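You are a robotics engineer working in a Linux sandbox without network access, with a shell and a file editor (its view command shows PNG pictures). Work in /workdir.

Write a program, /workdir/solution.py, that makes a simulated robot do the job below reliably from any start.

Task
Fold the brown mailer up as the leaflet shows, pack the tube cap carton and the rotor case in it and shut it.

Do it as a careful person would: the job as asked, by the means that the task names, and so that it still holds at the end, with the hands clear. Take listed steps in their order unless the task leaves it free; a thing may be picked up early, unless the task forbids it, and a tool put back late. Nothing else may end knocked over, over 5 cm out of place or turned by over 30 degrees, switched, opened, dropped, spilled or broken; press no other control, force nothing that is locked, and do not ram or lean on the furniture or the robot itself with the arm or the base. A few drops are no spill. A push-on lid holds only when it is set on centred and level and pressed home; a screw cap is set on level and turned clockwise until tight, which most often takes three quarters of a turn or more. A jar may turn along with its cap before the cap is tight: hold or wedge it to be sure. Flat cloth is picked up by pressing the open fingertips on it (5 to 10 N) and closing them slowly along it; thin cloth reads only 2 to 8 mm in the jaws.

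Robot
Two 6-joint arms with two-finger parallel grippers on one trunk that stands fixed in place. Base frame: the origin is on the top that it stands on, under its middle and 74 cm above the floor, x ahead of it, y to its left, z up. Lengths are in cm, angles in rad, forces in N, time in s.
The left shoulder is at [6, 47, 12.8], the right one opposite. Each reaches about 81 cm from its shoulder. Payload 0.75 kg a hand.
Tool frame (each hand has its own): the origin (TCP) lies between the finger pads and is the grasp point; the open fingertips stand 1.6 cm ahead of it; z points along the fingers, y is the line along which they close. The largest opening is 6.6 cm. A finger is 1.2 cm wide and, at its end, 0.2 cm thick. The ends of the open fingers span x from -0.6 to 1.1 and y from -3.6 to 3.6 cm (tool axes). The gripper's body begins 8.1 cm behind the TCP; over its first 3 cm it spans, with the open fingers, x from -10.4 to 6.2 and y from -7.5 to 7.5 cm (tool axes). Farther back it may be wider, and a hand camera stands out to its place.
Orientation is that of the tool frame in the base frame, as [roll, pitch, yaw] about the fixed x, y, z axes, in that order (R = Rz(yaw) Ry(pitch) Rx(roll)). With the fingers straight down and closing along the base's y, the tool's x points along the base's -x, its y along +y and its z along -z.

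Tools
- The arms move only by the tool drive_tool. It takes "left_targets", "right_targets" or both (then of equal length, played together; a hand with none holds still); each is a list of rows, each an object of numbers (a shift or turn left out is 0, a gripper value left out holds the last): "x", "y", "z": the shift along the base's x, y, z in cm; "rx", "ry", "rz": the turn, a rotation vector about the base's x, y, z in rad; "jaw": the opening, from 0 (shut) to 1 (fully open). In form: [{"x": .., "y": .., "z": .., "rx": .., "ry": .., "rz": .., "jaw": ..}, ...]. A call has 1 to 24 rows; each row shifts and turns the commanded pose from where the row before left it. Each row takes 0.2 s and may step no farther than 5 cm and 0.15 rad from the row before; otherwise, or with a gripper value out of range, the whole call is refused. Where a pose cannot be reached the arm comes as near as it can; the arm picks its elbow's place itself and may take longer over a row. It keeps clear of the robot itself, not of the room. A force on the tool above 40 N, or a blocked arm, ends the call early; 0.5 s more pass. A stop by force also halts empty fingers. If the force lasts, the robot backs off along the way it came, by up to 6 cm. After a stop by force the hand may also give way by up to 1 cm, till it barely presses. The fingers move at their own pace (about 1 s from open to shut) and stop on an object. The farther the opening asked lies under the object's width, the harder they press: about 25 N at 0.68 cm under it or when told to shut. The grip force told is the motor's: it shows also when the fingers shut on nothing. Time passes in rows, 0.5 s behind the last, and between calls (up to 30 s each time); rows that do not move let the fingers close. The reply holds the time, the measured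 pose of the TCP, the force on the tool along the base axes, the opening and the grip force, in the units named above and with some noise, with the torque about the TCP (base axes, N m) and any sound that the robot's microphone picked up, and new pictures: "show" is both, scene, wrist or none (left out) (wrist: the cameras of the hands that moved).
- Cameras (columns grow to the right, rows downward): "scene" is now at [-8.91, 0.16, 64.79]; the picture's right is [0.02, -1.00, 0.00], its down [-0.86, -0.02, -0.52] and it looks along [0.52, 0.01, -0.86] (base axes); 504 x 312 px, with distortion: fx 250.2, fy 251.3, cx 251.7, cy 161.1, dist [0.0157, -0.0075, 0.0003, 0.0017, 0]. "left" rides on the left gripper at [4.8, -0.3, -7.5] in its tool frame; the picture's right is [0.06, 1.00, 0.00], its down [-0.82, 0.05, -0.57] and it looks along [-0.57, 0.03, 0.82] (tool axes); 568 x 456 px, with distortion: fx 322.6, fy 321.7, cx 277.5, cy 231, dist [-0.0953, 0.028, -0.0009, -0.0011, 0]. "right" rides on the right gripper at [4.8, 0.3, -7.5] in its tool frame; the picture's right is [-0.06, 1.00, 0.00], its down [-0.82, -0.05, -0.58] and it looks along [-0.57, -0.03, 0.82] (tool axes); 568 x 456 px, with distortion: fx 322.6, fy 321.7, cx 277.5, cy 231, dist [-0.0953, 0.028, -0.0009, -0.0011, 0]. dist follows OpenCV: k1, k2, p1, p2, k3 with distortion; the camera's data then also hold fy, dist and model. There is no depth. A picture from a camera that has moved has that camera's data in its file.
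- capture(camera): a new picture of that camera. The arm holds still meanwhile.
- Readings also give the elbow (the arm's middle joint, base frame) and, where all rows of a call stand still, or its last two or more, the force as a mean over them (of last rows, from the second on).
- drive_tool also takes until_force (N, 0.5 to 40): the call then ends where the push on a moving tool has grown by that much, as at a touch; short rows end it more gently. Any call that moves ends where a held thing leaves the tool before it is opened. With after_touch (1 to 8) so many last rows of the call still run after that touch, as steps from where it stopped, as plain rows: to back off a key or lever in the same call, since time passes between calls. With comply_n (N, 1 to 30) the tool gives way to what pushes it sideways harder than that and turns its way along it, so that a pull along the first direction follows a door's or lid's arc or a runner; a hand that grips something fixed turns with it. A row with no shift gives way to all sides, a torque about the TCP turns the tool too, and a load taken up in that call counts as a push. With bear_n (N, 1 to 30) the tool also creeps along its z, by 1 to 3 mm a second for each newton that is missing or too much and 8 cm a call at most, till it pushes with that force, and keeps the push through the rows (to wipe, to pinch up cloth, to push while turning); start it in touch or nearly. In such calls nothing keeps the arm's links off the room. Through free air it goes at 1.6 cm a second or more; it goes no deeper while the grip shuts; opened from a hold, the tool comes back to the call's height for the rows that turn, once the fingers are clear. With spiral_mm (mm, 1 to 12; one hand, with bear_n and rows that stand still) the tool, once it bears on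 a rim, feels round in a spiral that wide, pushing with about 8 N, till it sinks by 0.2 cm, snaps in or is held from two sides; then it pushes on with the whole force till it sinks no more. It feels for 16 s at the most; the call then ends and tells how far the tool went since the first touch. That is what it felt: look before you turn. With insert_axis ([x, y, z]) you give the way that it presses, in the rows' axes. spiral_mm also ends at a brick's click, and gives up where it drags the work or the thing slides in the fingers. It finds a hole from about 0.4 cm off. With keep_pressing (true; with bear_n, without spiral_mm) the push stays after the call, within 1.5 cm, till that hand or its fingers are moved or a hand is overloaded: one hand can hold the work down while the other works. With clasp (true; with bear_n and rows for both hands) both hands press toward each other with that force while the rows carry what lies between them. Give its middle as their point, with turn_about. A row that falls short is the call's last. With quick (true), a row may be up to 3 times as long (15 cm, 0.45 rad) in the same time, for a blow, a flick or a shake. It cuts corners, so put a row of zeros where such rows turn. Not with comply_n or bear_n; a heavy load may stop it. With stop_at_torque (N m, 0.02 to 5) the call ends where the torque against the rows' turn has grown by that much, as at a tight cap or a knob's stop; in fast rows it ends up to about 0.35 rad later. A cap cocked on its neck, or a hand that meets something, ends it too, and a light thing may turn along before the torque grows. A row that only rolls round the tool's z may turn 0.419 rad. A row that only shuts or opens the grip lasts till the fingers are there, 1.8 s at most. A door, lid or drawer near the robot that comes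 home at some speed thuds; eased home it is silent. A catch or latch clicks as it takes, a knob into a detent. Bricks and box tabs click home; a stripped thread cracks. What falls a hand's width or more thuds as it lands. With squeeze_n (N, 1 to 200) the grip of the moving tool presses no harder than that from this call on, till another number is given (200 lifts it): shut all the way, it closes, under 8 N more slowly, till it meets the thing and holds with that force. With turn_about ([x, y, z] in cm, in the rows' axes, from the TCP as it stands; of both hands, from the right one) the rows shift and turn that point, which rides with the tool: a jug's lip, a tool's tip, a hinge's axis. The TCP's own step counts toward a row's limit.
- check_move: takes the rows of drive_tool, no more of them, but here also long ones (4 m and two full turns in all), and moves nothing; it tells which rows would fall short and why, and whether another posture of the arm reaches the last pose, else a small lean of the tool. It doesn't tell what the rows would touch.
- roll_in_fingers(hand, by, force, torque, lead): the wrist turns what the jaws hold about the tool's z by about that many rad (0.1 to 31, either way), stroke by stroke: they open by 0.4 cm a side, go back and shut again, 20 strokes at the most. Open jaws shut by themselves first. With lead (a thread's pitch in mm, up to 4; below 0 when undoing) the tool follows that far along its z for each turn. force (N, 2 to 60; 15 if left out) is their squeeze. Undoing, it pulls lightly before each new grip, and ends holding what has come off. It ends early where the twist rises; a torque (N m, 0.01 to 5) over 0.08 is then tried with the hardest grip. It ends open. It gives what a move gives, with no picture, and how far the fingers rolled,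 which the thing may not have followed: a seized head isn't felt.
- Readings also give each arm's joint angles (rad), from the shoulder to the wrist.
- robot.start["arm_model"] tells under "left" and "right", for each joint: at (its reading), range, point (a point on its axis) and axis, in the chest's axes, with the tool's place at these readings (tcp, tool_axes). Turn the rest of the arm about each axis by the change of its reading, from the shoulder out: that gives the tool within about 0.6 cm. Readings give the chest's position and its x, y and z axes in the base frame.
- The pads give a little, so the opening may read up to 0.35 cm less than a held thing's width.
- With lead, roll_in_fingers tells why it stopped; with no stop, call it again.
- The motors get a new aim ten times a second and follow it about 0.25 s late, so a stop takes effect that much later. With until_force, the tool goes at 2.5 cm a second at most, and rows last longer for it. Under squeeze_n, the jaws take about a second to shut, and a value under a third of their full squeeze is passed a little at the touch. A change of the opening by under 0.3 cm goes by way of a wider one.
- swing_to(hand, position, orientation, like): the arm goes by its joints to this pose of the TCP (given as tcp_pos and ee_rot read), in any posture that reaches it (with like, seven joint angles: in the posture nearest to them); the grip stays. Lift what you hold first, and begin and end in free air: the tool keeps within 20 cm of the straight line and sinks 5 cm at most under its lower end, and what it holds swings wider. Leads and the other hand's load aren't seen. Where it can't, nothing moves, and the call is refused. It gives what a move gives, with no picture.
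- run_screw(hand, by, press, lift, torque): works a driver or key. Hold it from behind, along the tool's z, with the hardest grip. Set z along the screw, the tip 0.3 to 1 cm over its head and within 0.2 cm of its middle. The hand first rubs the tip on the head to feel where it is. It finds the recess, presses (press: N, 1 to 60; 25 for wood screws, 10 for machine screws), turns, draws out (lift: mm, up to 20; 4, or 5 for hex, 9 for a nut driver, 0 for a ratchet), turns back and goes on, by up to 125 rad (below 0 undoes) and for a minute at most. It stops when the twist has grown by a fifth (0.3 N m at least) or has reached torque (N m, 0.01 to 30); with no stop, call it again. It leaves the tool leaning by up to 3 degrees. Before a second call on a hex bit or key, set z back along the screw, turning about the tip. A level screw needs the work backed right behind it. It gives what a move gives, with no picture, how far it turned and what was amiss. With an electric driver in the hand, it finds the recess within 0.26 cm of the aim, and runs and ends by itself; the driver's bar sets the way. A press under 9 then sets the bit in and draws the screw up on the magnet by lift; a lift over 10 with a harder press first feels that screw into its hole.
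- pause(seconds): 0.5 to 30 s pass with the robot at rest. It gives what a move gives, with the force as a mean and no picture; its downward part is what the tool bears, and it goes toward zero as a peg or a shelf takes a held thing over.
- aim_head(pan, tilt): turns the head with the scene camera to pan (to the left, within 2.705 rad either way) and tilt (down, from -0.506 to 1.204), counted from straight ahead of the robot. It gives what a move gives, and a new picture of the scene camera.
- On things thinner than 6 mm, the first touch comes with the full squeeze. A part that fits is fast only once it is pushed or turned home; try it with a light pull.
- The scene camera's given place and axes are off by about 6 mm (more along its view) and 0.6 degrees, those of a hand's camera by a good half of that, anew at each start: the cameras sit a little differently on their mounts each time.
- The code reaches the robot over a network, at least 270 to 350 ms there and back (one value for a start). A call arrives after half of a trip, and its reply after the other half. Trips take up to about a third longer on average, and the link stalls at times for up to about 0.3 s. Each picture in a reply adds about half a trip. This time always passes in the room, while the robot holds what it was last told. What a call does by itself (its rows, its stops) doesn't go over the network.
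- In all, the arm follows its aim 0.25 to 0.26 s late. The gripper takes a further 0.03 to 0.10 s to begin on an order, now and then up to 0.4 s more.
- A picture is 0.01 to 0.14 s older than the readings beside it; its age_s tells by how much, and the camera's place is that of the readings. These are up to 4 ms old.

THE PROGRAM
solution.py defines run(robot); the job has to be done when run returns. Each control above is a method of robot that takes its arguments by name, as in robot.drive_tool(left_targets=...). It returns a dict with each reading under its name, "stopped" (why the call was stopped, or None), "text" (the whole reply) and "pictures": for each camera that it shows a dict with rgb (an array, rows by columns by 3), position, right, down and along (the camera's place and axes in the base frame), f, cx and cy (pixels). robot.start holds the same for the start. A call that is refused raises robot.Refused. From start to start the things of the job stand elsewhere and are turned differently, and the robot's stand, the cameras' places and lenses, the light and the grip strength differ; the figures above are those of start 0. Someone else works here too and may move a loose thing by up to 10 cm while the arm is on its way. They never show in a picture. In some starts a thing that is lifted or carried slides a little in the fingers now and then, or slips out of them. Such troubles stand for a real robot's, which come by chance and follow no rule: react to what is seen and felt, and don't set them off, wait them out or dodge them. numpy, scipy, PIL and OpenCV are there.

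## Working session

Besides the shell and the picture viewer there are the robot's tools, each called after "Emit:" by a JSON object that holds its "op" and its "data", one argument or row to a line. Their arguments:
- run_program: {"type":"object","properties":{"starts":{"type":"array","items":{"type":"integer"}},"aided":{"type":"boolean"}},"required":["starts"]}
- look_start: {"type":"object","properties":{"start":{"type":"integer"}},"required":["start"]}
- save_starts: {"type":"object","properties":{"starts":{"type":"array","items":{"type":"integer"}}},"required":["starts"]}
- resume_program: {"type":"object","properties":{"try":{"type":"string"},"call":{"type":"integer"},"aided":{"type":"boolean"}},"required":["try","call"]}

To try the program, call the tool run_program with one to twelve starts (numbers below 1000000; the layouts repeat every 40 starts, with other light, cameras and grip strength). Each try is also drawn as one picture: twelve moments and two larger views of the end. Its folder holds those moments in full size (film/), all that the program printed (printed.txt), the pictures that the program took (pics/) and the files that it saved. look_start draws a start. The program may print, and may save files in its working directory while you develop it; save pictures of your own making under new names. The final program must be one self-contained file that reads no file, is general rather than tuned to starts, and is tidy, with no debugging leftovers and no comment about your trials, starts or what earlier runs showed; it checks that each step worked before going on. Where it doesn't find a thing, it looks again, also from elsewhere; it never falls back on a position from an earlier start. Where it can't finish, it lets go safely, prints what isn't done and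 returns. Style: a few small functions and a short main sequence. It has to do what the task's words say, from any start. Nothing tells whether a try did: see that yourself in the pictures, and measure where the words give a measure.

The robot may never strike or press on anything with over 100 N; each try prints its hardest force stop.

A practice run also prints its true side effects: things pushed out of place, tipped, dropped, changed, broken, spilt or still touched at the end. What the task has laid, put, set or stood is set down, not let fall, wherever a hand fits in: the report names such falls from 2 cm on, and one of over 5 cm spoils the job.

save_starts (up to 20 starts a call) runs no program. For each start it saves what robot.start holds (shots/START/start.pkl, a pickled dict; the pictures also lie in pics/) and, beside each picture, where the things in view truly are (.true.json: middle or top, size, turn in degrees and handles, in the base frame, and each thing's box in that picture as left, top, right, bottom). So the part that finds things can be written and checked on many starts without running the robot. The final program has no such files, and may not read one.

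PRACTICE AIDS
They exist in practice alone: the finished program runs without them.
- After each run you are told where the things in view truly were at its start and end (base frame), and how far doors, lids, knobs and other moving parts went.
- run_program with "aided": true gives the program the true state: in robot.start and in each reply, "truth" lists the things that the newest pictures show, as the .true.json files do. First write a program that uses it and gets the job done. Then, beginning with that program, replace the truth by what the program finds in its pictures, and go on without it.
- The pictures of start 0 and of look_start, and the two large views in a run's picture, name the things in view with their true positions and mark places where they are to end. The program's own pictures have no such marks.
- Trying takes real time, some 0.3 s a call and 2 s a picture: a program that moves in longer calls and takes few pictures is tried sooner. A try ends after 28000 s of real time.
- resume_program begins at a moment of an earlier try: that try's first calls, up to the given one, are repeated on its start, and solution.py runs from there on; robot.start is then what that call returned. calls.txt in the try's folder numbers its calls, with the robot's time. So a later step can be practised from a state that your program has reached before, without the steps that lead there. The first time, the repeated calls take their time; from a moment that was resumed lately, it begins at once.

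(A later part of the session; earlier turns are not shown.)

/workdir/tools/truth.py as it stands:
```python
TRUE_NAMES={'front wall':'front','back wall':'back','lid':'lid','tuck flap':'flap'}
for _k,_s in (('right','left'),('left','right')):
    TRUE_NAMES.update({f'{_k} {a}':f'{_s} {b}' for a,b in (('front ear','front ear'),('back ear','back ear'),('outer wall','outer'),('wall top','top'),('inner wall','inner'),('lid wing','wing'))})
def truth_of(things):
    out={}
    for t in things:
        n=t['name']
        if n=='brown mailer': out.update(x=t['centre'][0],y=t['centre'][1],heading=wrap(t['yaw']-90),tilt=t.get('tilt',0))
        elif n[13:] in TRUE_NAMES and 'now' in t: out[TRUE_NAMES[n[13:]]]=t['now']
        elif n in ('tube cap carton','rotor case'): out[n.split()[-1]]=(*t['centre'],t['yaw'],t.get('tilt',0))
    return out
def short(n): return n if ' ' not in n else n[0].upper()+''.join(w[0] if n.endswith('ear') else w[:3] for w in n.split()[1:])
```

```bash
cd /workdir; cat src/4_moves.py src/5_skills.py
```

```text
# ---------------------------------------------------------------- moving

OPEN = 6.6
FULL_SQUEEZE = 200
ROWS_PER_CALL = 24


class Goal(NamedTuple):
    """A pose of the fingertips, with the opening and the push to have there; None keeps what is."""
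    point: np.ndarray = None
    axes: np.ndarray = None
    jaw: float = None
    force: np.ndarray = 0 * Z
    stride: float = 2.


class Arm:
    """What one arm was last told, in its true joint angles."""

    def __init__(self, hand, reply):
        self.hand, self.offsets, self.tip, self.jaw = hand, np.zeros(6), TIP, OPEN
        self.halt(reply)

    def measured(self, reply):
        return read_joints(reply, self.hand) + self.offsets

    def halt(self, reply):
        """Take note of a stop, which leaves the commanded pose only roughly known."""
        self.q, self.way, self.force, self.unsure = self.measured(reply), np.zeros(6), 0 * Z, True
        self.command = forward(self.hand, self.q - self.offsets + lead(self.hand, self.q, self.way))

    def row(self, q, force, jaw):
        """The row that brings the soft joints to q, with this push at the fingertips."""
        self.way = np.clip(self.way + (q - self.q) / 0.002, -1, 1)
        self.q, self.force, self.jaw = q, force, jaw
        push = force @ jacobian(self.hand, q, self.tip)[:3] / STIFFNESS
        place, rotation = forward(self.hand, q - self.offsets + lead(self.hand, q, self.way) + push)
        shift, twist = place - self.command[0], rotvec(rotation @ self.command[1].T)
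        share = 1 / max(1, norm(shift) / 4.95, norm(twist) / 0.149)
        self.command = self.command[0] + share * shift, spin(share * twist) @ self.command[1]
        values = np.r_[share * shift, share * twist, np.clip(jaw / OPEN, 0, 1)]
        return dict(zip(('x', 'y', 'z', 'rx', 'ry', 'rz', 'jaw'), values.tolist()))


class Job:
    """The robot, what is known about the mailer and the items, and moves in the mailer's frame."""

    def __init__(self, robot):
        self.robot, self.reply, self.box = robot, robot.start, Mailer()
        self.sight = Sight(self.box)
        self.arms = {hand: Arm(hand, self.reply) for hand in SIDE}
        self.packed = {}

    def call(self, control, **arguments):
        try:
            self.reply = getattr(self.robot, control)(**arguments)
        except self.robot.Refused as refusal:
            raise Trouble(f'{control} was refused: {refusal}') from None

    def width(self, hand):
        return self.reply[f'{hand}_grip_width']

    def pose(self, hand, measured=False):
        """The fingertips' place and axes as last told, or as measured."""
        arm = self.arms[hand]
        place, rotation = forward(hand, arm.measured(self.reply) if measured else arm.q)
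        return self.box.from_base(place + rotation @ arm.tip), self.box.axes.T @ rotation

    def lag(self, hand):
        return self.pose(hand, measured=True)[0] - self.pose(hand)[0]

    def fixed(self, point, axes, jaw=OPEN):
        """The goal for a pose that is given in the base frame."""
        return Goal(self.box.from_base(point), self.box.axes.T @ axes, jaw)

    def joints(self, hand, point, axes, wrist):
        rotation = self.box.axes @ axes
        q = inverse(hand, self.box.to_base(point) - rotation @ self.arms[hand].tip, rotation, wrist)
        if q is None:
            raise Trouble(f'the {hand} hand cannot reach')
        return q

    def plan(self, hand, goals):
        """The joint angles, push and opening for each row of straight moves through these goals."""
        arm, plan = self.arms[hand], []
        last = Goal(*self.pose(hand), arm.jaw, arm.force @ self.box.axes)
        for goal in goals:
            goal = Goal(*(old if new is None else new for old, new in zip(last, goal)))
            shift, twist, push = goal.point - last.point, rotvec(goal.axes @ last.axes.T), goal.force - last.force
            count = 1 + int(max(norm(shift) / goal.stride, norm(twist) / 0.11, norm(push) / 5))
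            for k in np.arange(1, count + 1) / count:
                q = self.joints(hand, last.point + k * shift, spin(k * twist) @ last.axes, np.sign(arm.q[4]))
                plan.append((q, self.box.axes @ (last.force + k * push), last.jaw + k * (goal.jaw - last.jaw)))
            last = goal
        if abs(np.diff([arm.q] + [q for q, _, _ in plan], axis=0)).max() > 0.8:
            raise Trouble(f'the {hand} wrist cannot follow')
        return plan

    def route(self, hand, goal, tip=TIP, wrist=1):
        """A plan that goes by the joints through free air, after a swing where the arm needs one."""
        arm = self.arms[hand]
        arm.tip = tip
        q = self.joints(hand, goal.point, goal.axes, wrist)
        if arm.unsure or wrist * arm.q[4] < 0:
            self.swing(hand, self.joints(hand, np.maximum(goal.point, [-np.inf, -np.inf, 10]), goal.axes, wrist))
        poses = [forward(hand, between) for between in np.linspace(arm.q, q, 21)]
        count = 1 + int(20 * max(max(norm(b[0] - a[0]) / 4, norm(rotvec(b[1] @ a[1].T)) / 0.13)
                                 for a, b in zip(poses, poses[1:])))
        return [(between, 0 * Z, goal.jaw) for between in np.linspace(arm.q, q, count + 1)[1:]]

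    def swing(self, hand, q):
        arm = self.arms[hand]
        place, rotation = forward(hand, q - arm.offsets)
        self.call('swing_to', hand=hand, position=place.tolist(), like=np.insert(q, 2, 0).tolist(),
                  orientation=Rotation.from_matrix(rotation).as_euler('xyz').tolist())
        if self.reply['stopped']:
            self.halt()
            raise Trouble(self.reply['stopped'])
        arm.way, arm.q, arm.command, arm.unsure = np.sign(q - arm.q), q, (place, rotation), False

    def halt(self):
        for arm in self.arms.values():
            arm.halt(self.reply)

    def play(self, plans, wait=1, show='none', stops=3, **options):
        """Run these hands' plans together. Go on after a harmless stop; raise Trouble after any other."""
        count = max(map(len, plans.values())) + wait
        plans = {hand: plan + plan[-1:] * (count - len(plan)) for hand, plan in plans.items()}
        for first in range(0, count, ROWS_PER_CALL):
            end = first + ROWS_PER_CALL
            rows = {f'{hand}_targets': [self.arms[hand].row(*state) for state in plan[first:end]]
                    for hand, plan in plans.items()}
            self.call('drive_tool', **rows, **options, show=show if end >= count else 'none')
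            stopped, cut = self.reply['stopped'], re.search(r'row (\d+).*', self.reply['text'])
            if stopped or cut:
                reached = first + (int(cut[1]) - 1 if cut else 0)
                rest = {hand: plans[hand][reached:] if hand in plans else [(arm.q, arm.force, arm.jaw)]
                        for hand, arm in self.arms.items()}
                self.halt()
                if not stops or (stopped and 'left the tool' not in stopped):
                    raise Trouble(stopped or cut[0])
                return self.play(rest, 1, show, stops - 1, **options)

    def move(self, hand, *goals, **options):
        self.play({hand: self.plan(hand, goals)}, **options)

    def to_post(self, hand, x, y, z, forward_lean, outward_lean, roll):
        """The route to a pose for looking, which is given for the left hand and mirrored for the right."""
        s = SIDE[hand]
        axes = lean(forward_lean, s * outward_lean, s * U) @ turn(Z, s * roll)
        return self.route(hand, self.fixed([x, s * y, z], axes))

    def look_from(self, *pose):
        self.play({hand: self.to_post(hand, *pose) for hand in SIDE}, 2, 'both')
        return self.sight.views(self.reply)

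    def survey(self, folds=()):
        """Take the hands out of the way, and measure where the mailer is and how far these folds stand."""
        self.sight.follow(self.look_from(*LOOKOUT), folds)

    def approach(self, hand, goal, tip=TIP, wrist=1, folds=()):
        """Travel to a goal near the mailer and measure the mailer once more from there."""
        self.play({hand: self.route(hand, goal, tip, wrist)}, 2, 'wrist')
        self.sight.glance(self.sight.views(self.reply), folds)

    def grip(self, hand, least=0.1, most=0.7, force=0 * Z, squeeze=FULL_SQUEEZE):
        """Shut the jaws, and make sure by their width that they hold the right thing."""
        self.move(hand, Goal(jaw=0, force=force), wait=1, squeeze_n=squeeze)
        if not least < self.width(hand) < most:
            raise Trouble(f'the {hand} hand missed its grip')


# ---------------------------------------------------------------- handling the card

CARD_FRICTION = 0.7
ARM_STIFFNESS = 3.5  # N per cm, sideways


def hold(job, hand, spot, axes, jaw, force=12):
    """Press the mailer down with the fingertips."""
    spot = np.array(spot, float)
    job.approach(hand, Goal(spot + 7 * Z, axes, jaw), TIP - 0.6 * np.sign(axes[2, 0]) * U)
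    job.move(hand, Goal(spot + 1.2 * Z), Goal(spot, force=-4 * Z, stride=0.4), Goal(force=-force * Z))
    if abs(job.lag(hand)[2]) > 0.55:
        raise Trouble(f'the {hand} hand did not come down on the card')


def release(job, hand, jaw=None, distance=5, then=5 * Z):
    """Let go where the hand has got to, and draw it back along its fingers."""
    point, axes = job.pose(hand, measured=True)
    back = point - distance * axes[:, 2]
    job.move(hand, Goal(point, axes), Goal(jaw=jaw), Goal(back), Goal(back + then, stride=3), wait=0,
             squeeze_n=FULL_SQUEEZE)


def drag(job, hands, x, heading=0):
    """Slide the mailer to the robot's centre line with the hands that hold it."""
    box, there = job.box, Mailer()
    there.set(x=x, heading=heading)
    points, axes = zip(*map(job.pose, hands))
    forces = np.array([job.arms[hand].force for hand in hands])

    def slide(target, pulls):
        start, plans = np.array([box['x'], box['y'], box['heading']]), {hand: [] for hand in hands}
        for place in np.linspace(start, target, 3 + int(norm((target - start) * [1, 1, 0.25])))[1:]:
            box.set(**dict(zip(('x', 'y', 'heading'), place)))
            for hand, *pose, force in zip(hands, points, axes, forces + pulls):
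                arm = job.arms[hand]
                plans[hand].append((job.joints(hand, *pose, np.sign(arm.q[4])), force, arm.jaw))
        job.play(plans)
        return np.array([box.axes @ job.lag(hand) for hand in hands]) * [1, 1, 0]

    target, ways = np.array([x, 0, heading]), there.to_base(points) - box.to_base(points)
    pulls = CARD_FRICTION * (-forces[:, 2:]).clip(0) * ways / norm(ways, axis=1, keepdims=True).clip(1)
    lags = slide(target, pulls)
    if abs(lags).max() > 0.6:
        lags = slide(target, pulls - ARM_STIFFNESS * lags)
    slide(target + lags.mean(0), 0)


def crease(job, hand, edge, outward, length, flip, fold):
    """Start a fold: one fingertip holds the card down while the other one lifts its edge."""
    jaw, press = min(OPEN, length + 0.9), -15 * Z
    spot = edge - (jaw - 0.6) * outward + 0.3 * Z

    def tilted(angle):
        return turn(np.cross(outward, Z), angle) @ tool(-Z, -flip * outward)

    # Touching down with each fingertip in turn tells the tilt at which the outer one is as low as it can be.
    job.approach(hand, Goal(spot + 5 * Z, tilted(-5.5), jaw), TIP + flip * jaw / 2 * V)
    job.move(hand, Goal(spot + Z), Goal(spot, force=-5 * Z, stride=0.4), wait=2)
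    point, axes = job.pose(hand, measured=True)
    job.move(hand, Goal(axes=tilted(1), force=-8 * Z), wait=2)
    step = point[2] - flip * jaw * axes[2, 1] - job.pose(hand, measured=True)[0][2]
    level = np.degrees(step / jaw) - 0.1
    job.move(hand, Goal(axes=tilted(level), force=press), wait=0)
    job.grip(hand, length - 0.9, jaw + 0.2, press, squeeze=9.5)
    job.arms[hand].tip = TIP + flip * job.width(hand) / 2 * V
    spot = job.pose(hand)[0] + job.lag(hand) * [1, 1, 0]
    job.move(hand, *[Goal(spot, tilted(level + angle), force=press) for angle in np.r_[0.6, 1.5, 3:fold + 1:4]])
    job.move(hand, Goal(jaw=min(OPEN, job.width(hand) + 0.5), force=press), Goal(spot + 0.3 * Z),
             Goal(spot + 2 * Z - 1.5 * tilted(fold)[:, 2]), Goal(spot + 8 * Z, tilted(20)),
             wait=0, squeeze_n=FULL_SQUEEZE)


def scoop(job, hand, panel, hinge, length, angle, flip, slant=0, wrist=1):
    """Get one finger under a barely raised panel, with the hand at `angle`, and pinch it up to that angle."""
    axes = hinge.hand(angle, flip, slant)

    def entry(back):
        under_edge = hinge.at(job.box[panel], length, -HALF_CARD) - 0.45 * hinge.normal(angle)
        depth = min(2.3, (under_edge[2] - 0.15 - 0.2 * cos(angle)) / sin(angle) - 0.6 * abs(sin(slant)))
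        jaw = depth * tan(angle - job.box[panel]) + 1.5
        point = under_edge - depth * hinge.along(angle) + jaw / 2 * hinge.normal(angle)
        return Goal(point - back * axes[:, 2], axes, jaw), depth / cos(angle - job.box[panel])

    def squeezed(fold):
        gap = depth * sin(angle - fold)
        point = hinge.at(fold, length - depth) - gap / 2 * hinge.normal(angle)
        return Goal(point, jaw=gap + 0.3, force=-2 * Z * (fold > job.box[panel]), stride=1)

    job.approach(hand, entry(4)[0], wrist=wrist, folds=[panel])
    inside, depth = entry(0)
    job.move(hand, entry(3)[0], inside._replace(stride=1))
    job.move(hand, *map(squeezed, np.linspace(job.box[panel], angle, 6)), wait=0)
    job.box.state[panel] = angle
    job.grip(hand, force=-2 * Z)


def pinch(job, hand, panel, spot, fingers, flip, jaw=3.2, distance=7, wrist=1):
    """Take a raised panel between the jaws; `spot` and `fingers` are given on the flat blank."""
    def at(back):
        axes = job.box.place(panel)[0] @ tool(fingers, flip * Z)
        return Goal(job.box.on(panel, *spot) - back * axes[:, 2], axes, jaw)

    job.approach(hand, at(distance), wrist=wrist, folds=lineage(panel))
    job.move(hand, at(distance - 1), at(0), wait=0)
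    job.grip(hand)


def carry(job, hand, panel, stages, forces=0 * Z):
    """Move the hand that grips a panel so that its innermost folds pass through these stages."""
    box, stages = job.box, np.reshape(stages, (len(stages), -1))
    folds = lineage(panel)[-stages.shape[1]:]
    (point, axes), (rotation, shift) = job.pose(hand), box.place(panel)
    point, axes = (point - shift) @ rotation, rotation.T @ axes
    last, goals = np.r_[[box[fold] for fold in folds], job.arms[hand].force @ box.axes], []
    for stage in np.hstack([stages, np.broadcast_to(forces, (len(stages), 3))]):
        for between in np.linspace(last, stage, 2 + int(abs(stage - last)[:-3].max() / 6.2))[1:]:
            box.state.update(zip(folds, between))
            rotation, shift = box.place(panel)
            goals.append(Goal(rotation @ point + shift, rotation @ axes, force=between[-3:]))
        last = stage
    job.move(hand, *goals)
    if job.width(hand) < 0.1:
        raise Trouble(f'the {panel} slipped out of the {hand} hand')


def hold_side(job, hand):
    """Hold the mailer by this hand's side: on the flat wall, or on top of the finished one."""
    s = SIDE[hand]
    if job.box[f'{hand} outer'] > 80:
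        hold(job, hand, [0, 7.9 * s, 6.2], lean(0, 35 * s, s * U), 6)
    else:
        hold(job, hand, [0, 11.5 * s, 0.3], lean(0, 30 * s, s * U), OPEN)


def hold_front(job, hand):
    s = SIDE[hand]
    pinch(job, hand, 'front', (9, 2.8 * s), [-cos(35), -s * sin(35), 0], -s, jaw=3)
    carry(job, hand, 'front', [91], -8 * Z)
```

```bash
cd /workdir; cat src/6_steps.py src/7_packing.py src/8_main.py
```

```text
# ---------------------------------------------------------------- the steps

FLAT_X, LIFTING_X, UPRIGHT_X = 22, 31.9, 25.5  # the mailer's middle before, while and after its lid is lifted
LOOKOUT = (29, 21, 19, 0, 30, 0)
CALIBRATION_POSES = [LOOKOUT, (25, 16, 16, -29, 35, 117), (18, 21, 12, -24, 29, 83), (15, 17, 12, 39, -9, 7),
                     (18, 18, 10, 22, 46, -124), (15, 15, 10, -27, 20, -88), (25, 22, 10, 19, 38, 134)]


def calibrate(job):
    """Find the mailer, and from its outline the true poses of the cameras and the hands."""
    job.call('aim_head', pan=0, tilt=1.15)
    for _ in range(3):
        if job.sight.calibrate(job.look_from(*pose) for pose in CALIBRATION_POSES):
            break
    else:
        raise Trouble('the flat mailer was not found')
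    for hand, arm in job.arms.items():
        arm.offsets = job.sight.errors[CAMERA_SLOTS[hand]][:6]
        arm.q = arm.q + arm.offsets
    job.survey()


def square_up(job):
    """Drag the mailer to where the work on it is within reach, in strokes if it has far to turn."""
    box = job.box
    x, slack = (UPRIGHT_X, 1.6) if box['back'] > 45 else (LIFTING_X, 0.9) if box['front'] > 61 else (FLAT_X, 1.6)
    for _ in range(6):
        heading = box.state['heading'] = wrap(box['heading'])
        half_raised = any(20 < box[f'{side} outer'] < 80 for side in SIDE)
        if half_raised or (abs(heading) < 6 and abs(box['x'] - x) < slack and abs(box['y']) < 1.6):
            return
        stroke, yaw = np.clip(heading, -64, 64), np.clip(heading, -32, 32) - heading
        for hand, s in SIDE.items():
            if box[f'{hand} outer'] > 80:
                hold_side(job, hand)
            else:
                spot = [min(0, 29.5 - max(x, box['x'])), (10 if yaw else 11.5) * s, 0.3]
                hold(job, hand, turn(Z, yaw) @ spot, turn(Z, yaw) @ lean(20, 20 * s, s * U), 0, force=8)
        drag(job, list(SIDE), x if stroke == heading else min(box['x'], 14), heading - stroke)
        for hand in SIDE:
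            release(job, hand)
        job.survey()
    raise Trouble('the mailer does not come to its place')


def crease_inner_wall(job, hand):
    s = SIDE[hand]
    crease(job, hand, np.array([2.5, 20.5 * s, 0]), s * V, 5.58, -s, 47)
    job.box.set(hand, inner=20)


def crease_front_wall(job, hand):
    crease(job, hand, np.array([11, -3, 0]), U, 5.84, 1, 51)
    job.box.set(front=19)


def fold_front_wall(job, hand):
    """Card springs back, so each fold is taken well past upright, and more than once."""
    scoop(job, hand, 'front', Hinge([5.16, -3, HALF_CARD], U), 5.84, 50, 1, slant=20)
    carry(job, hand, 'front', [135, 80, 135, 80, 135, 78], -6 * Z)
    release(job, hand, 3)


def crease_wing(job, hand):
    crease(job, hand, np.array([-16.8, 12.1, 0]), V, 4.9, -1, 43)
    job.box.set(hand, wing=18)


def fold_back_wall(job, hand):
    """Lift the lid by its wing, which brings the back wall up, and bend the lid back out of the way."""
    holder, wall = OTHER[hand], PANELS['back'][1]
    hold(job, holder, [-1.9, 0, 0.3], lean(22, 0, V), OPEN)
    scoop(job, hand, 'left wing', Hinge([-16.5, 7.2, HALF_CARD], V), 4.9, 43, 1, slant=-5, wrist=-1)
    carry(job, hand, 'left wing', [(25, 0, 22), (55, 0, 8)], [3 * wall.normal(25), 3 * wall.normal(55)])
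    drag(job, [holder, hand], UPRIGHT_X + 1.5)
    carry(job, hand, 'left wing', [(80, 0, 0), (86, 0, 0)], [3 * U, 3 * U - 7 * Z])
    release(job, holder, distance=7, then=2 * U - 5 * V + 3 * Z)
    job.play({holder: job.to_post(holder, *LOOKOUT)}, 0)
    carry(job, hand, 'left wing', [(128, 0, 0), (135, -45, 0), (156, -68, 0), (82, -30, 0)],
          [2 * U - 8 * Z, -12 * Z, -10 * Z, -3 * Z])
    release(job, hand, 3, 4.5, then=5 * U + 4 * Z)


def fold_ears(job, hand):
    s = SIDE[hand]
    hold_side(job, OTHER[hand])
    for wall, way, slant in (('back', -1, 31), ('front', 1, 12)):
        ear = f'{hand} {wall} ear'
        if job.box[ear] < 65:
            pinch(job, hand, ear, (8.2 * way, 10.8 * s), [-way * cos(slant), -s * sin(slant), 0], -s * way)
            carry(job, hand, ear, [146, 82, 146, 82, 146, 86])
            release(job, hand, 2.5, then=5 * Z + 5 * s * V)
    release(job, OTHER[hand])


def raise_side(job, hand):
    """Stand the side wall up, then grip it lower down to break the stiff crease along its top."""
    s, inner = SIDE[hand], f'{hand} inner'
    wall = Hinge([1, 8.33 * s, HALF_CARD], s * V)
    hold_side(job, OTHER[hand])
    if job.box[f'{hand} outer'] < 30:
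        scoop(job, hand, inner, Hinge([2, 14.92 * s, HALF_CARD], s * V), 5.58, 50, -s)
        carry(job, hand, inner, [(45, 0, 30), (90, 0, 20), (46, 0, 20)], [2 * wall.normal(45), -2 * s * V, 0 * Z])
        release(job, hand, 4.6, 4, then=0 * Z)
    else:
        job.approach(hand, Goal(wall.at(job.box[f'{hand} outer'], 15, 1.1), wall.hand(job.box[f'{hand} outer'], -s), 4.6))
    angle = job.box[f'{hand} outer']
    job.move(hand, Goal(wall.at(angle, 13, 1.1), wall.hand(angle, -s)), Goal(wall.at(angle, 6.14, 1.1), stride=1))
    job.move(hand, Goal(wall.at(angle, 6.14, 0.6), jaw=2.5, stride=0.2),
             Goal(wall.at(angle, 6.14), jaw=0.3, stride=0.2), wait=0)
    job.grip(hand, most=1.0)
    job.box.set(hand, top=0, inner=0)
    carry(job, hand, inner, [(29, 52, 0), (12, 105, 0), (45, 53, 0)], [-wall.normal(29), -2 * wall.normal(12), 0 * Z])
    release(job, hand, 4.6, 7, then=2 * Z)
    job.box.set(hand, top=40, inner=17)
    release(job, OTHER[hand])


def ear_grip(box, side):
    """The goal that sets two fingertips on the sloping top edges of this side's ears."""
    s = SIDE[side]
    front, back = box.on(f'{side} front ear', 9.64, 12 * s), box.on(f'{side} back ear', -9.64, 12 * s)
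    return Goal((front + back) / 2, lean(0, 15 * s, s * U), min(OPEN, front[0] - back[0] - 0.2))


def draw_walls_up(job, hand):
    """Pull the two ears under this hand together, which stands the front and back walls upright."""
    goals = []
    for front, back, force in np.linspace((job.box['front'], job.box['back'], 5), (92, 90, 10), 9):
        job.box.set(front=front, back=back)
        goals.append(ear_grip(job.box, hand)._replace(force=-force * Z))
    job.move(hand, *goals)


def straddle(box, side, outer, top, inner, radius, tilt, play):
    """The goal with one fingertip on the inner wall and the other one outside the outer wall."""
    s = SIDE[side]
    box.set(side, outer=outer, top=top, inner=inner)
    wall, axes = PANELS[f'{side} outer'][1], lean(0, tilt * s, V)
    point, across = box.on(f'{side} inner', 0, s * (14.92 + radius), -HALF_CARD), s * axes[:, 1]
    jaw = OPEN
    if outer > 60:
        jaw = min(jaw, (wall.at(outer, 0, -HALF_CARD) - point) @ wall.normal(outer) / (across @ wall.normal(outer)) + play)
    return Goal(point + across * jaw / 2, axes, jaw)


def between(stages, count):
    """Evenly spaced rows from each stage to the next."""
    return [row for start, end in zip(stages, stages[1:]) for row in np.linspace(start, end, count + 1)[1:]]


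def roll_side(job, hand):
    """Roll the inner wall over the ears and press its tab into the slot."""
    box, s, holder = job.box, SIDE[hand], OTHER[hand]
    braced = box[f'{holder} outer'] < 80
    if braced:
        grip = ear_grip(box, holder)
        job.approach(holder, grip._replace(point=grip.point + 5 * Z), folds=['front', 'back'])
        grip = ear_grip(box, holder)
        job.move(holder, grip._replace(point=grip.point + 0.8 * Z), grip._replace(force=-4 * Z, stride=0.3))
    else:
        hold_side(job, holder)
    stages = [(box[f'{hand} outer'], box[f'{hand} top'], box[f'{hand} inner'], 4, 28, 2), (80, 62, 24, 4, 28, 1),
              (88, 66, 26, 4, 28, 0), (91, 80, 30, 4, 25, 0), (91, 85, 55, 4, 20, 0), (91, 85, 72, 4.2, 10, 0),
              (91, 80, 92, 4.6, 0, 0)]
    first = straddle(box, hand, *stages[0])
    job.approach(hand, first._replace(point=first.point + 2 * s * V + 4 * Z))
    job.move(hand, Goal(first.point + 1.2 * s * V), *[straddle(box, hand, *row) for row in between(stages[:3], 6)])
    if braced:
        draw_walls_up(job, holder)
    job.move(hand, *[straddle(box, hand, *row) for row in between(stages[2:], 6)])
    box.set(hand, outer=90, top=90, inner=90)
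    latch(job, hand)
    release(job, holder, distance=7)


def latch(job, hand):
    """Squeeze the double wall, rock it and press on its top, till its tab clicks home."""
    s = SIDE[hand]
    foot, ridge = np.array([0, 8 * s, 1.5]), np.array([0, 7.9 * s, 6.2])
    for goal in (Goal(foot, lean(0, 0, V), 0, -3 * Z, 1), Goal(axes=lean(0, -8 * s, V), force=-8 * Z),
                 Goal(axes=lean(0, -16 * s, V), force=-8 * Z)):
        job.move(hand, goal, wait=3)
        if 'click' in job.reply['text']:
            break
    clicked = 'click' in job.reply['text']
    job.move(hand, Goal(foot, lean(0, 0, V), 1.5), Goal(jaw=3), Goal(foot + 7 * Z), wait=0)
    if not clicked:
        job.move(hand, Goal(jaw=0), Goal(ridge + 0.8 * Z), Goal(ridge, force=-4 * Z, stride=0.3),
                 Goal(force=-12 * Z), wait=2)
    release(job, hand, distance=3)


def fold_flap(job, hand):
    hold_front(job, OTHER[hand])
    pinch(job, hand, 'flap', (-24, 5), [sin(15), -cos(15), 0], 1, jaw=5, distance=10, wrist=-1)
    carry(job, hand, 'flap', [128, 66])
    release(job, hand, 2.5, 9, then=3 * V)
    release(job, OTHER[hand], 3)


def fold_wing(job, hand):
    """Turn the wing a little by hand, then push it round and squeeze it flat against the lid."""
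    box, s, wing = job.box, SIDE[hand], f'{hand} wing'
    hinge = Hinge([-15.5, 7.2 * s, HALF_CARD], s * V)

    def behind(angle, gap=0.):
        yaw, (rotation, shift) = np.interp(angle, [0, 110], [35, 0]), box.place('lid')
        across = hinge.normal(-yaw)
        point = hinge.at(angle, 3.8, -np.interp(angle, [40, 110], [0.35, 0.15]) - gap)
        jaw = max(0, point[2] + np.interp(angle, [80, 130], [1, 0]))
        axes = tool(-hinge.along(-yaw) + tan(25) * U, s * across)
        return Goal(rotation @ (point - jaw / 2 * across) + shift, rotation @ axes, jaw)

    hold_front(job, OTHER[hand])
    if box[wing] < 14:
        pinch(job, hand, wing, (-16.8, 10.3 * s), [cos(27), -s * sin(27), 0], s, jaw=4)
        carry(job, hand, wing, [50, 21])
        release(job, hand, 2.5, 6, then=6 * s * V)
    first = behind(box[wing], 1.5)
    job.approach(hand, first._replace(point=first.point - 7 * first.axes[:, 2]), wrist=-1, folds=lineage(wing))
    job.move(hand, behind(box[wing], 1.5), *map(behind, np.linspace(box[wing], 170, 18)))
    job.move(hand, *map(behind, np.linspace(160, 90, 7)), wait=0)
    box.set(hand, wing=95)
    release(job, hand, distance=8, then=3 * s * V)
    release(job, OTHER[hand], 3)


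def shut_lid(job, hand):
    """Bring the lid over with one finger behind it, while the other one steers the flap inside the front wall."""
    box, s, holder = job.box, SIDE[hand], OTHER[hand]

    def steer(lid, flap, tilt):
        box.set(lid=lid, flap=flap)
        axes, outside = lean(tilt, 8 * s, U - 0.2 * s * V), -box.place('lid')[0][:, 2]
        point, across = box.on('flap', -23.98, s, -HALF_CARD), axes[:, 1]
        jaw = np.clip(((point - box.on('lid', -18, 0, -HALF_CARD)) @ outside - 0.1) / (across @ outside), 2.5, 5)
        return Goal(point - jaw / 2 * across, axes, jaw)

    def press(lid, tilt, jaw):
        box.set(lid=lid)
        axes = lean(tilt, 8 * s, U - 0.2 * s * V)
        return Goal(box.on('lid', -17.8, s, -HALF_CARD) + jaw / 2 * axes[:, 1], axes, jaw, -4 * Z)

    hold(job, holder, [0, -8.15 * s, 6.2], lean(0, -48 * s, V), 0, force=15)
    stages = [(box['lid'], box['flap'], -5), (0, 72, 0), (25, 80, 0), (40, 95, 8), (50, 110, 18), (62, 110, 28),
              (72, 113, 30)]
    first = steer(*stages[0])
    job.approach(hand, first._replace(point=first.point - 6 * first.axes[:, 2]))
    job.move(hand, *[steer(*row) for row in [stages[0]] + between(stages, 7)])
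    job.move(hand, *[press(*row) for row in between([(72, 30, job.arms[hand].jaw), (92, 8, 5.6)], 8)],
             Goal(force=-10 * Z))
    box.set(lid=90, flap=90)
    release(job, hand)
    release(job, holder)


# ---------------------------------------------------------------- picking and packing

SEARCH_POSES = [LOOKOUT, (22, 32, 27, 0, -10, 0), (26, 22, 24, 0, 10, 100), (14, 20, 26, 0, -10, 180)]
COLUMNS = np.array([[0, 0], shoulder('left')[:2], shoulder('right')[:2]])
HAND_CORNERS = np.array([[0, 7.5, -11], [0, -7.5, -11], [6.2, 0, -10], [-10.4, 0, -13], [0, 0, -21]])
GRIP_HEIGHT = 0.65
ITEM_SQUEEZE = 15


def find_items(job, *names):
    """These items' poses (x, y, z of the foot, heading), looked for from one place after another."""
    best = dict.fromkeys(names, (0, None))
    for pose in SEARCH_POSES:
        for view in job.look_from(*pose):
            best = {name: max(best[name], spot_item(view, name), key=lambda found: found[0]) for name in names}
        if all(score > 0.65 for score, _ in best.values()):
            break
    for name, (score, _) in best.items():
        if score < 0.45:
            raise Trouble(f'the {name} was not found')
    return [place for _, place in best.values()]


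def item_grip(place, pitch):
    """The fingertips' point and axes, in the base frame, for holding an item at this pose."""
    return place[:3] + GRIP_HEIGHT * Z, turn(Z, place[3]) @ lean(pitch, 0, V)


def room(hand, place, pitch):
    """How far the hand stays from the robot's columns at this grip; 0 where it cannot reach."""
    point, axes = item_grip(place, pitch)
    if any(inverse(hand, point + rise * Z - axes @ TIP, axes, 1) is None for rise in (0, 9)):
        return 0
    return norm((point + HAND_CORNERS @ axes.T)[:, None, :2] - COLUMNS, axis=2).min()


def pick(job, name, place):
    """Lift the item by its long sides. Returns the hand, the item's pose and the hand's pitch."""
    hand = 'left' if place[1] > 0 else 'right'
    headings = sorted(wrap(place[3] + np.array([0, 180])), key=abs)
    place, pitch = max(((np.r_[place[:3], heading], pitch) for pitch in (15, 30) for heading in headings),
                       key=lambda grip: min(room(hand, *grip), 13))
    point, axes = item_grip(place, pitch)
    job.play({hand: job.route(hand, job.fixed(point + 9 * Z, axes))}, 2, 'wrist')
    score, place = spot_item(job.sight.views(job.reply)[0], name, place)
    if score < 0.45:
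        raise Trouble(f'the {name} is not where it was')
    grip = job.fixed(*item_grip(place, pitch))
    job.move(hand, grip._replace(point=grip.point + 3.5 * Z), grip._replace(stride=0.8), wait=0)
    job.grip(hand, SIZES[name][1] - 0.6, SIZES[name][1] + 0.4, squeeze=ITEM_SQUEEZE)
    job.move(hand, Goal(grip.point + 3 * Z, stride=0.8), wait=0)
    return hand, place, pitch


def put(job, hand, name, place, pitch, over=3):
    """Lower the held item onto this pose from `over` cm above it, and let go once it stands."""
    grip = job.fixed(*item_grip(place, pitch), jaw=0)
    job.move(hand, grip._replace(point=grip.point + over * Z), Goal(grip.point + Z, stride=1.2),
             Goal(grip.point, force=-3 * Z, stride=0.3))
    if job.width(hand) < SIZES[name][1] - 0.8:
        raise Trouble(f'the {name} slipped out of the {hand} hand')
    if job.lag(hand)[2] > 0.9:
        job.move(hand, Goal(grip.point + over * Z))
        return False
    job.move(hand, Goal(job.pose(hand, measured=True)[0]), Goal(jaw=job.width(hand) + 0.8), wait=2)
    job.move(hand, Goal(grip.point + 3 * Z, stride=1), Goal(grip.point + 11 * Z), wait=2, show='wrist',
             squeeze_n=FULL_SQUEEZE)
    return True


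def carry_low(job, hand, place, pitch):
    point, axes = item_grip(place, pitch)
    job.play({hand: job.route(hand, job.fixed(point + 3 * Z, axes, jaw=0))}, 0)


def swept(box):
    """Points (x, y) that the blank's edge passes on its way to the station and beyond it."""
    start = np.array([box['x'], box['y'], wrap(box['heading'])])
    turned = [[min(start[0], 14), 0, np.clip(start[2], -64, 64)]] if abs(start[2]) > 64 else []
    ghost, points = Mailer(), [[LIFTING_X - 16.5, 21, 0]]
    for x, y, heading in between([start, *turned, [FLAT_X, 0, 0], [LIFTING_X, 0, 0]], 8):
        ghost.set(x=x, y=y, heading=heading)
        points += [edge[0][::3] for edge in ghost.edges()]
    return np.vstack(points)[:, :2]


def make_room(job):
    """Set aside the items that lie where the blank or the hands have to pass."""
    places, way = find_items(job, *SIZES), swept(job.box)
    for i, name in enumerate(SIZES):
        place, other = places[i], places[1 - i]
        if norm(way - place[:2], axis=1).min() < 6.5:
            spots = grid(np.arange(0., 27), np.sign(place[1]) * np.arange(20., 39))
            gaps = [norm(spots[:, None] - points, axis=2).min(1) - least
                    for points, least in ((way, 8.5), (COLUMNS, 18), (other[None, :2], 11))]
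            best = np.argmax(np.min(gaps, axis=0).clip(max=0) - 0.02 * norm(spots - place[:2], axis=1))
            hand, _, pitch = pick(job, name, place)
            places[i] = np.r_[spots[best], 0, 0]
            carry_low(job, hand, places[i], pitch)
            put(job, hand, name, places[i], pitch)
            job.survey()


def pack(job, name):
    """Lay the item lengthwise on the mailer's floor, beside the other one."""
    box = job.box
    hand, origin, pitch = pick(job, name, *find_items(job, name))
    side = -sum(job.packed.values()) or SIDE[hand]
    inside = np.r_[box.to_base([-0.3, side * (5.6 - 0.63 * SIZES[name][1]), 0.3]), box['heading']]
    beside = np.r_[box.to_base([1, 16 * SIDE[hand], 0]), box['heading']]
    carry_low(job, hand, beside, pitch)
    job.move(hand, Goal(box.from_base(beside[:3]) + 8.3 * Z), wait=0)
    if not put(job, hand, name, inside, pitch, over=7.4):
        job.move(hand, Goal(box.from_base(beside[:3]) + 8.3 * Z), wait=0)
        carry_low(job, hand, origin, pitch)
        put(job, hand, name, origin, pitch)
        raise Trouble(f'the {name} did not go down into the mailer')
    if spot_item(job.sight.views(job.reply)[0], name, inside)[0] < 0.3:
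        raise Trouble(f'the {name} is not seen in the mailer')
    job.packed[name] = side


# ---------------------------------------------------------------- the job

def side_folds(side, **least):
    return {f'{side} {name.replace("_", " ")}': angle for name, angle in least.items()}


# What to do, with which hand or item, and the least angles at which it must leave the folds.
STEPS = [
    *[(crease_inner_wall, hand, side_folds(hand, inner=13)) for hand in SIDE],
    (crease_front_wall, 'right', {'front': 13}),
    (fold_front_wall, 'right', {'front': 62}),
    (crease_wing, 'left', {'left wing': 12}),
    (fold_back_wall, 'left', {'back': 62, 'lid': -60, 'left wing': -20}),
    *[(fold_ears, hand, side_folds(hand, back_ear=65, front_ear=65)) for hand in SIDE],
    *[step for hand in SIDE for step in ((raise_side, hand, side_folds(hand, outer=30, top=22, inner=0)),
                                         (roll_side, hand, side_folds(hand, outer=80, top=70, inner=75)))],
    (fold_flap, 'left', {'flap': 50}),
    *[(fold_wing, hand, side_folds(hand, wing=80)) for hand in SIDE],
    *[(pack, name, {}) for name in SIZES],
    (shut_lid, 'right', {'lid': 80, 'flap': 75}),
]


def let_go(job):
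    """Open both hands where they are and draw them back."""
    for hand in SIDE:
        try:
            release(job, hand, min(OPEN, job.width(hand) + 2), 3)
        except Trouble as trouble:
            print(f'The {hand} hand could not draw back: {trouble}.')


def attempt(job, step, subject, least):
    """Do one step and check it by eye; where it goes wrong, let go, look again and repeat it."""
    for _ in range(4):
        before = dict(job.box.state)
        try:
            if job.box['back'] < 45:
                make_room(job)
            square_up(job)
            step(job, subject)
            job.survey(list(least))
            if all(job.box[fold] >= angle for fold, angle in least.items()):
                return
            print(f'{step.__name__} ({subject}) did not take.')
        except Trouble as trouble:
            print(f'{step.__name__} ({subject}): {trouble}.')
            let_go(job)
            job.box.state.update({fold: before[fold] for fold in FOLDS})
            job.survey(list(least))
    raise Trouble(f'{step.__name__} ({subject}) failed four times')


def run(robot):
    job, remaining = Job(robot), list(STEPS)
    try:
        calibrate(job)
        while remaining:
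            attempt(job, *remaining[0])
            remaining.pop(0)
        print('The mailer is folded, packed and shut.')
    except Trouble as trouble:
        let_go(job)
        print(f'Stopped: {trouble}. Not done:', ', '.join(f'{step.__name__} ({what})' for step, what, _ in remaining))
```

```bash
cd /workdir; ls runs | tail -20; cat tools/build.py; cat src/3_items.py
```

```text
062_start37
063_start19
063_start25
063_start3
063_start30
063_start36
064_start19
064_start25
064_start3
064_start36
065_start19
065_start3
065_start36
065_start8
066_start19
066_start3
066_start30
066_start36
066_start37
066_start8
"""build.py final | dev [last=K] [spy=1,2] [from=RUN:STEP]"""
import sys,glob,pickle,base64
src=''.join(open(f).read() for f in sorted(glob.glob('/workdir/src/[0-9]*.py')))
if sys.argv[1]=='dev':
    o=dict(a.split('=') for a in sys.argv[2:]);first=0;state=None
    if 'from' in o:
        run,k=o['from'].split(':');first=int(k);d=glob.glob(f'/workdir/runs/{run}*')[0];f=open(d+'/state.pkl','rb')
        while True:
            kk,calls,S=pickle.load(f)
            if kk==first: break
        state=base64.b64encode(pickle.dumps(S)).decode();print('resume',d.split('/')[-1],'call',calls)
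    src+='\n\n'+open('/workdir/tools/truth.py').read()+f"TROUBLES,FIRST,LAST,SPY,STATE={o.get('troubles',2)},{first},{o.get('last',99)},[{o.get('spy','')}],{state!r}\n"+open('/workdir/tools/dev.py').read()
    if 'extra' in o: src+=open(o['extra']).read()
open('/workdir/solution.py','w').write(src);print(len(src.split('\n')),'lines')


# ---------------------------------------------------------------- the items

SIZES = {'carton': np.array([8.0, 4.8, 1.8]), 'case': np.array([7.2, 4.4, 1.8])}


def grid(*axes):
    return np.stack(np.meshgrid(*axes), -1).reshape(-1, len(axes))


def item_colour(view, name):
    """Where a picture has the item's colour: blue for the case, white or green for the carton."""
    redder, warmer = np.moveaxis(view.tint, -1, 0)
    if name == 'case':
        return np.clip(-warmer / 0.2 - 1, 0, 1)
    return (1 - view.card) * (view.light > 0.25) * (warmer > -0.25) * np.clip(abs(redder) / 0.05 - 0.4, 0, 1)


def item_scores(view, name, colour, poses, gap):
    """How clearly the item's colour ends at its four edges, for each pose (x, y, z of its foot, heading)."""
    half, height = SIZES[name][:2] / 2, SIZES[name][2]
    outward = np.array([1, 1j, -1, -1j])[:, None]
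    rim = outward * (np.tile(half, 2)[:, None] + 1j * np.tile(half[::-1], 2)[:, None] * np.linspace(-0.8, 0.8, 7))
    x, y, foot, heading = poses.T[:, :, None, None]
    turned = np.exp(1j * np.radians(heading))
    rim, outward = x + 1j * y + rim * turned, outward * turned
    z = foot + height * (((complex(*view.origin[:2]) - rim) / outward).real < 0)
    inside, outside = (view.project(np.stack([side.real, side.imag, z], -1))
                       for side in (rim - gap * outward, rim + gap * outward))
    return np.mean((sample(colour, inside) - sample(colour, outside)) * view.shows(outside), axis=(1, 2))


def spot_item(view, name, near=None):
    """The item's score and pose in a picture, anywhere on the table or close to the pose `near`."""
    colour = item_colour(view, name)
    if near is None:
        poses = grid(np.arange(-6., 40), np.arange(-54., 55), [0], [0])
        poses = poses[norm(poses, axis=1) > 12]
        hits = sample(colour, view.project(poses[:, :3] + 1.6 * (Z + np.array([U, V, -U, -V])[:, None]))).mean(0)
        poses = poses[np.argsort(hits > 0.2)[-1500:]]
        trials = [poses + [0, 0, 0, heading] for heading in range(0, 180, 15)]
        near = np.vstack(trials)[np.argmax([item_scores(view, name, colour, part, 0.7) for part in trials])]
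    steps = np.arange(-3, 4)
    for stride in (0.4, 0.2, 0.08):
        poses = near + grid(steps, steps, [0], 12 * steps) * stride
        near = poses[item_scores(view, name, colour, poses, 0.05 + stride).argmax()]
    return item_scores(view, name, colour, near[None], 0.5)[0], near
```

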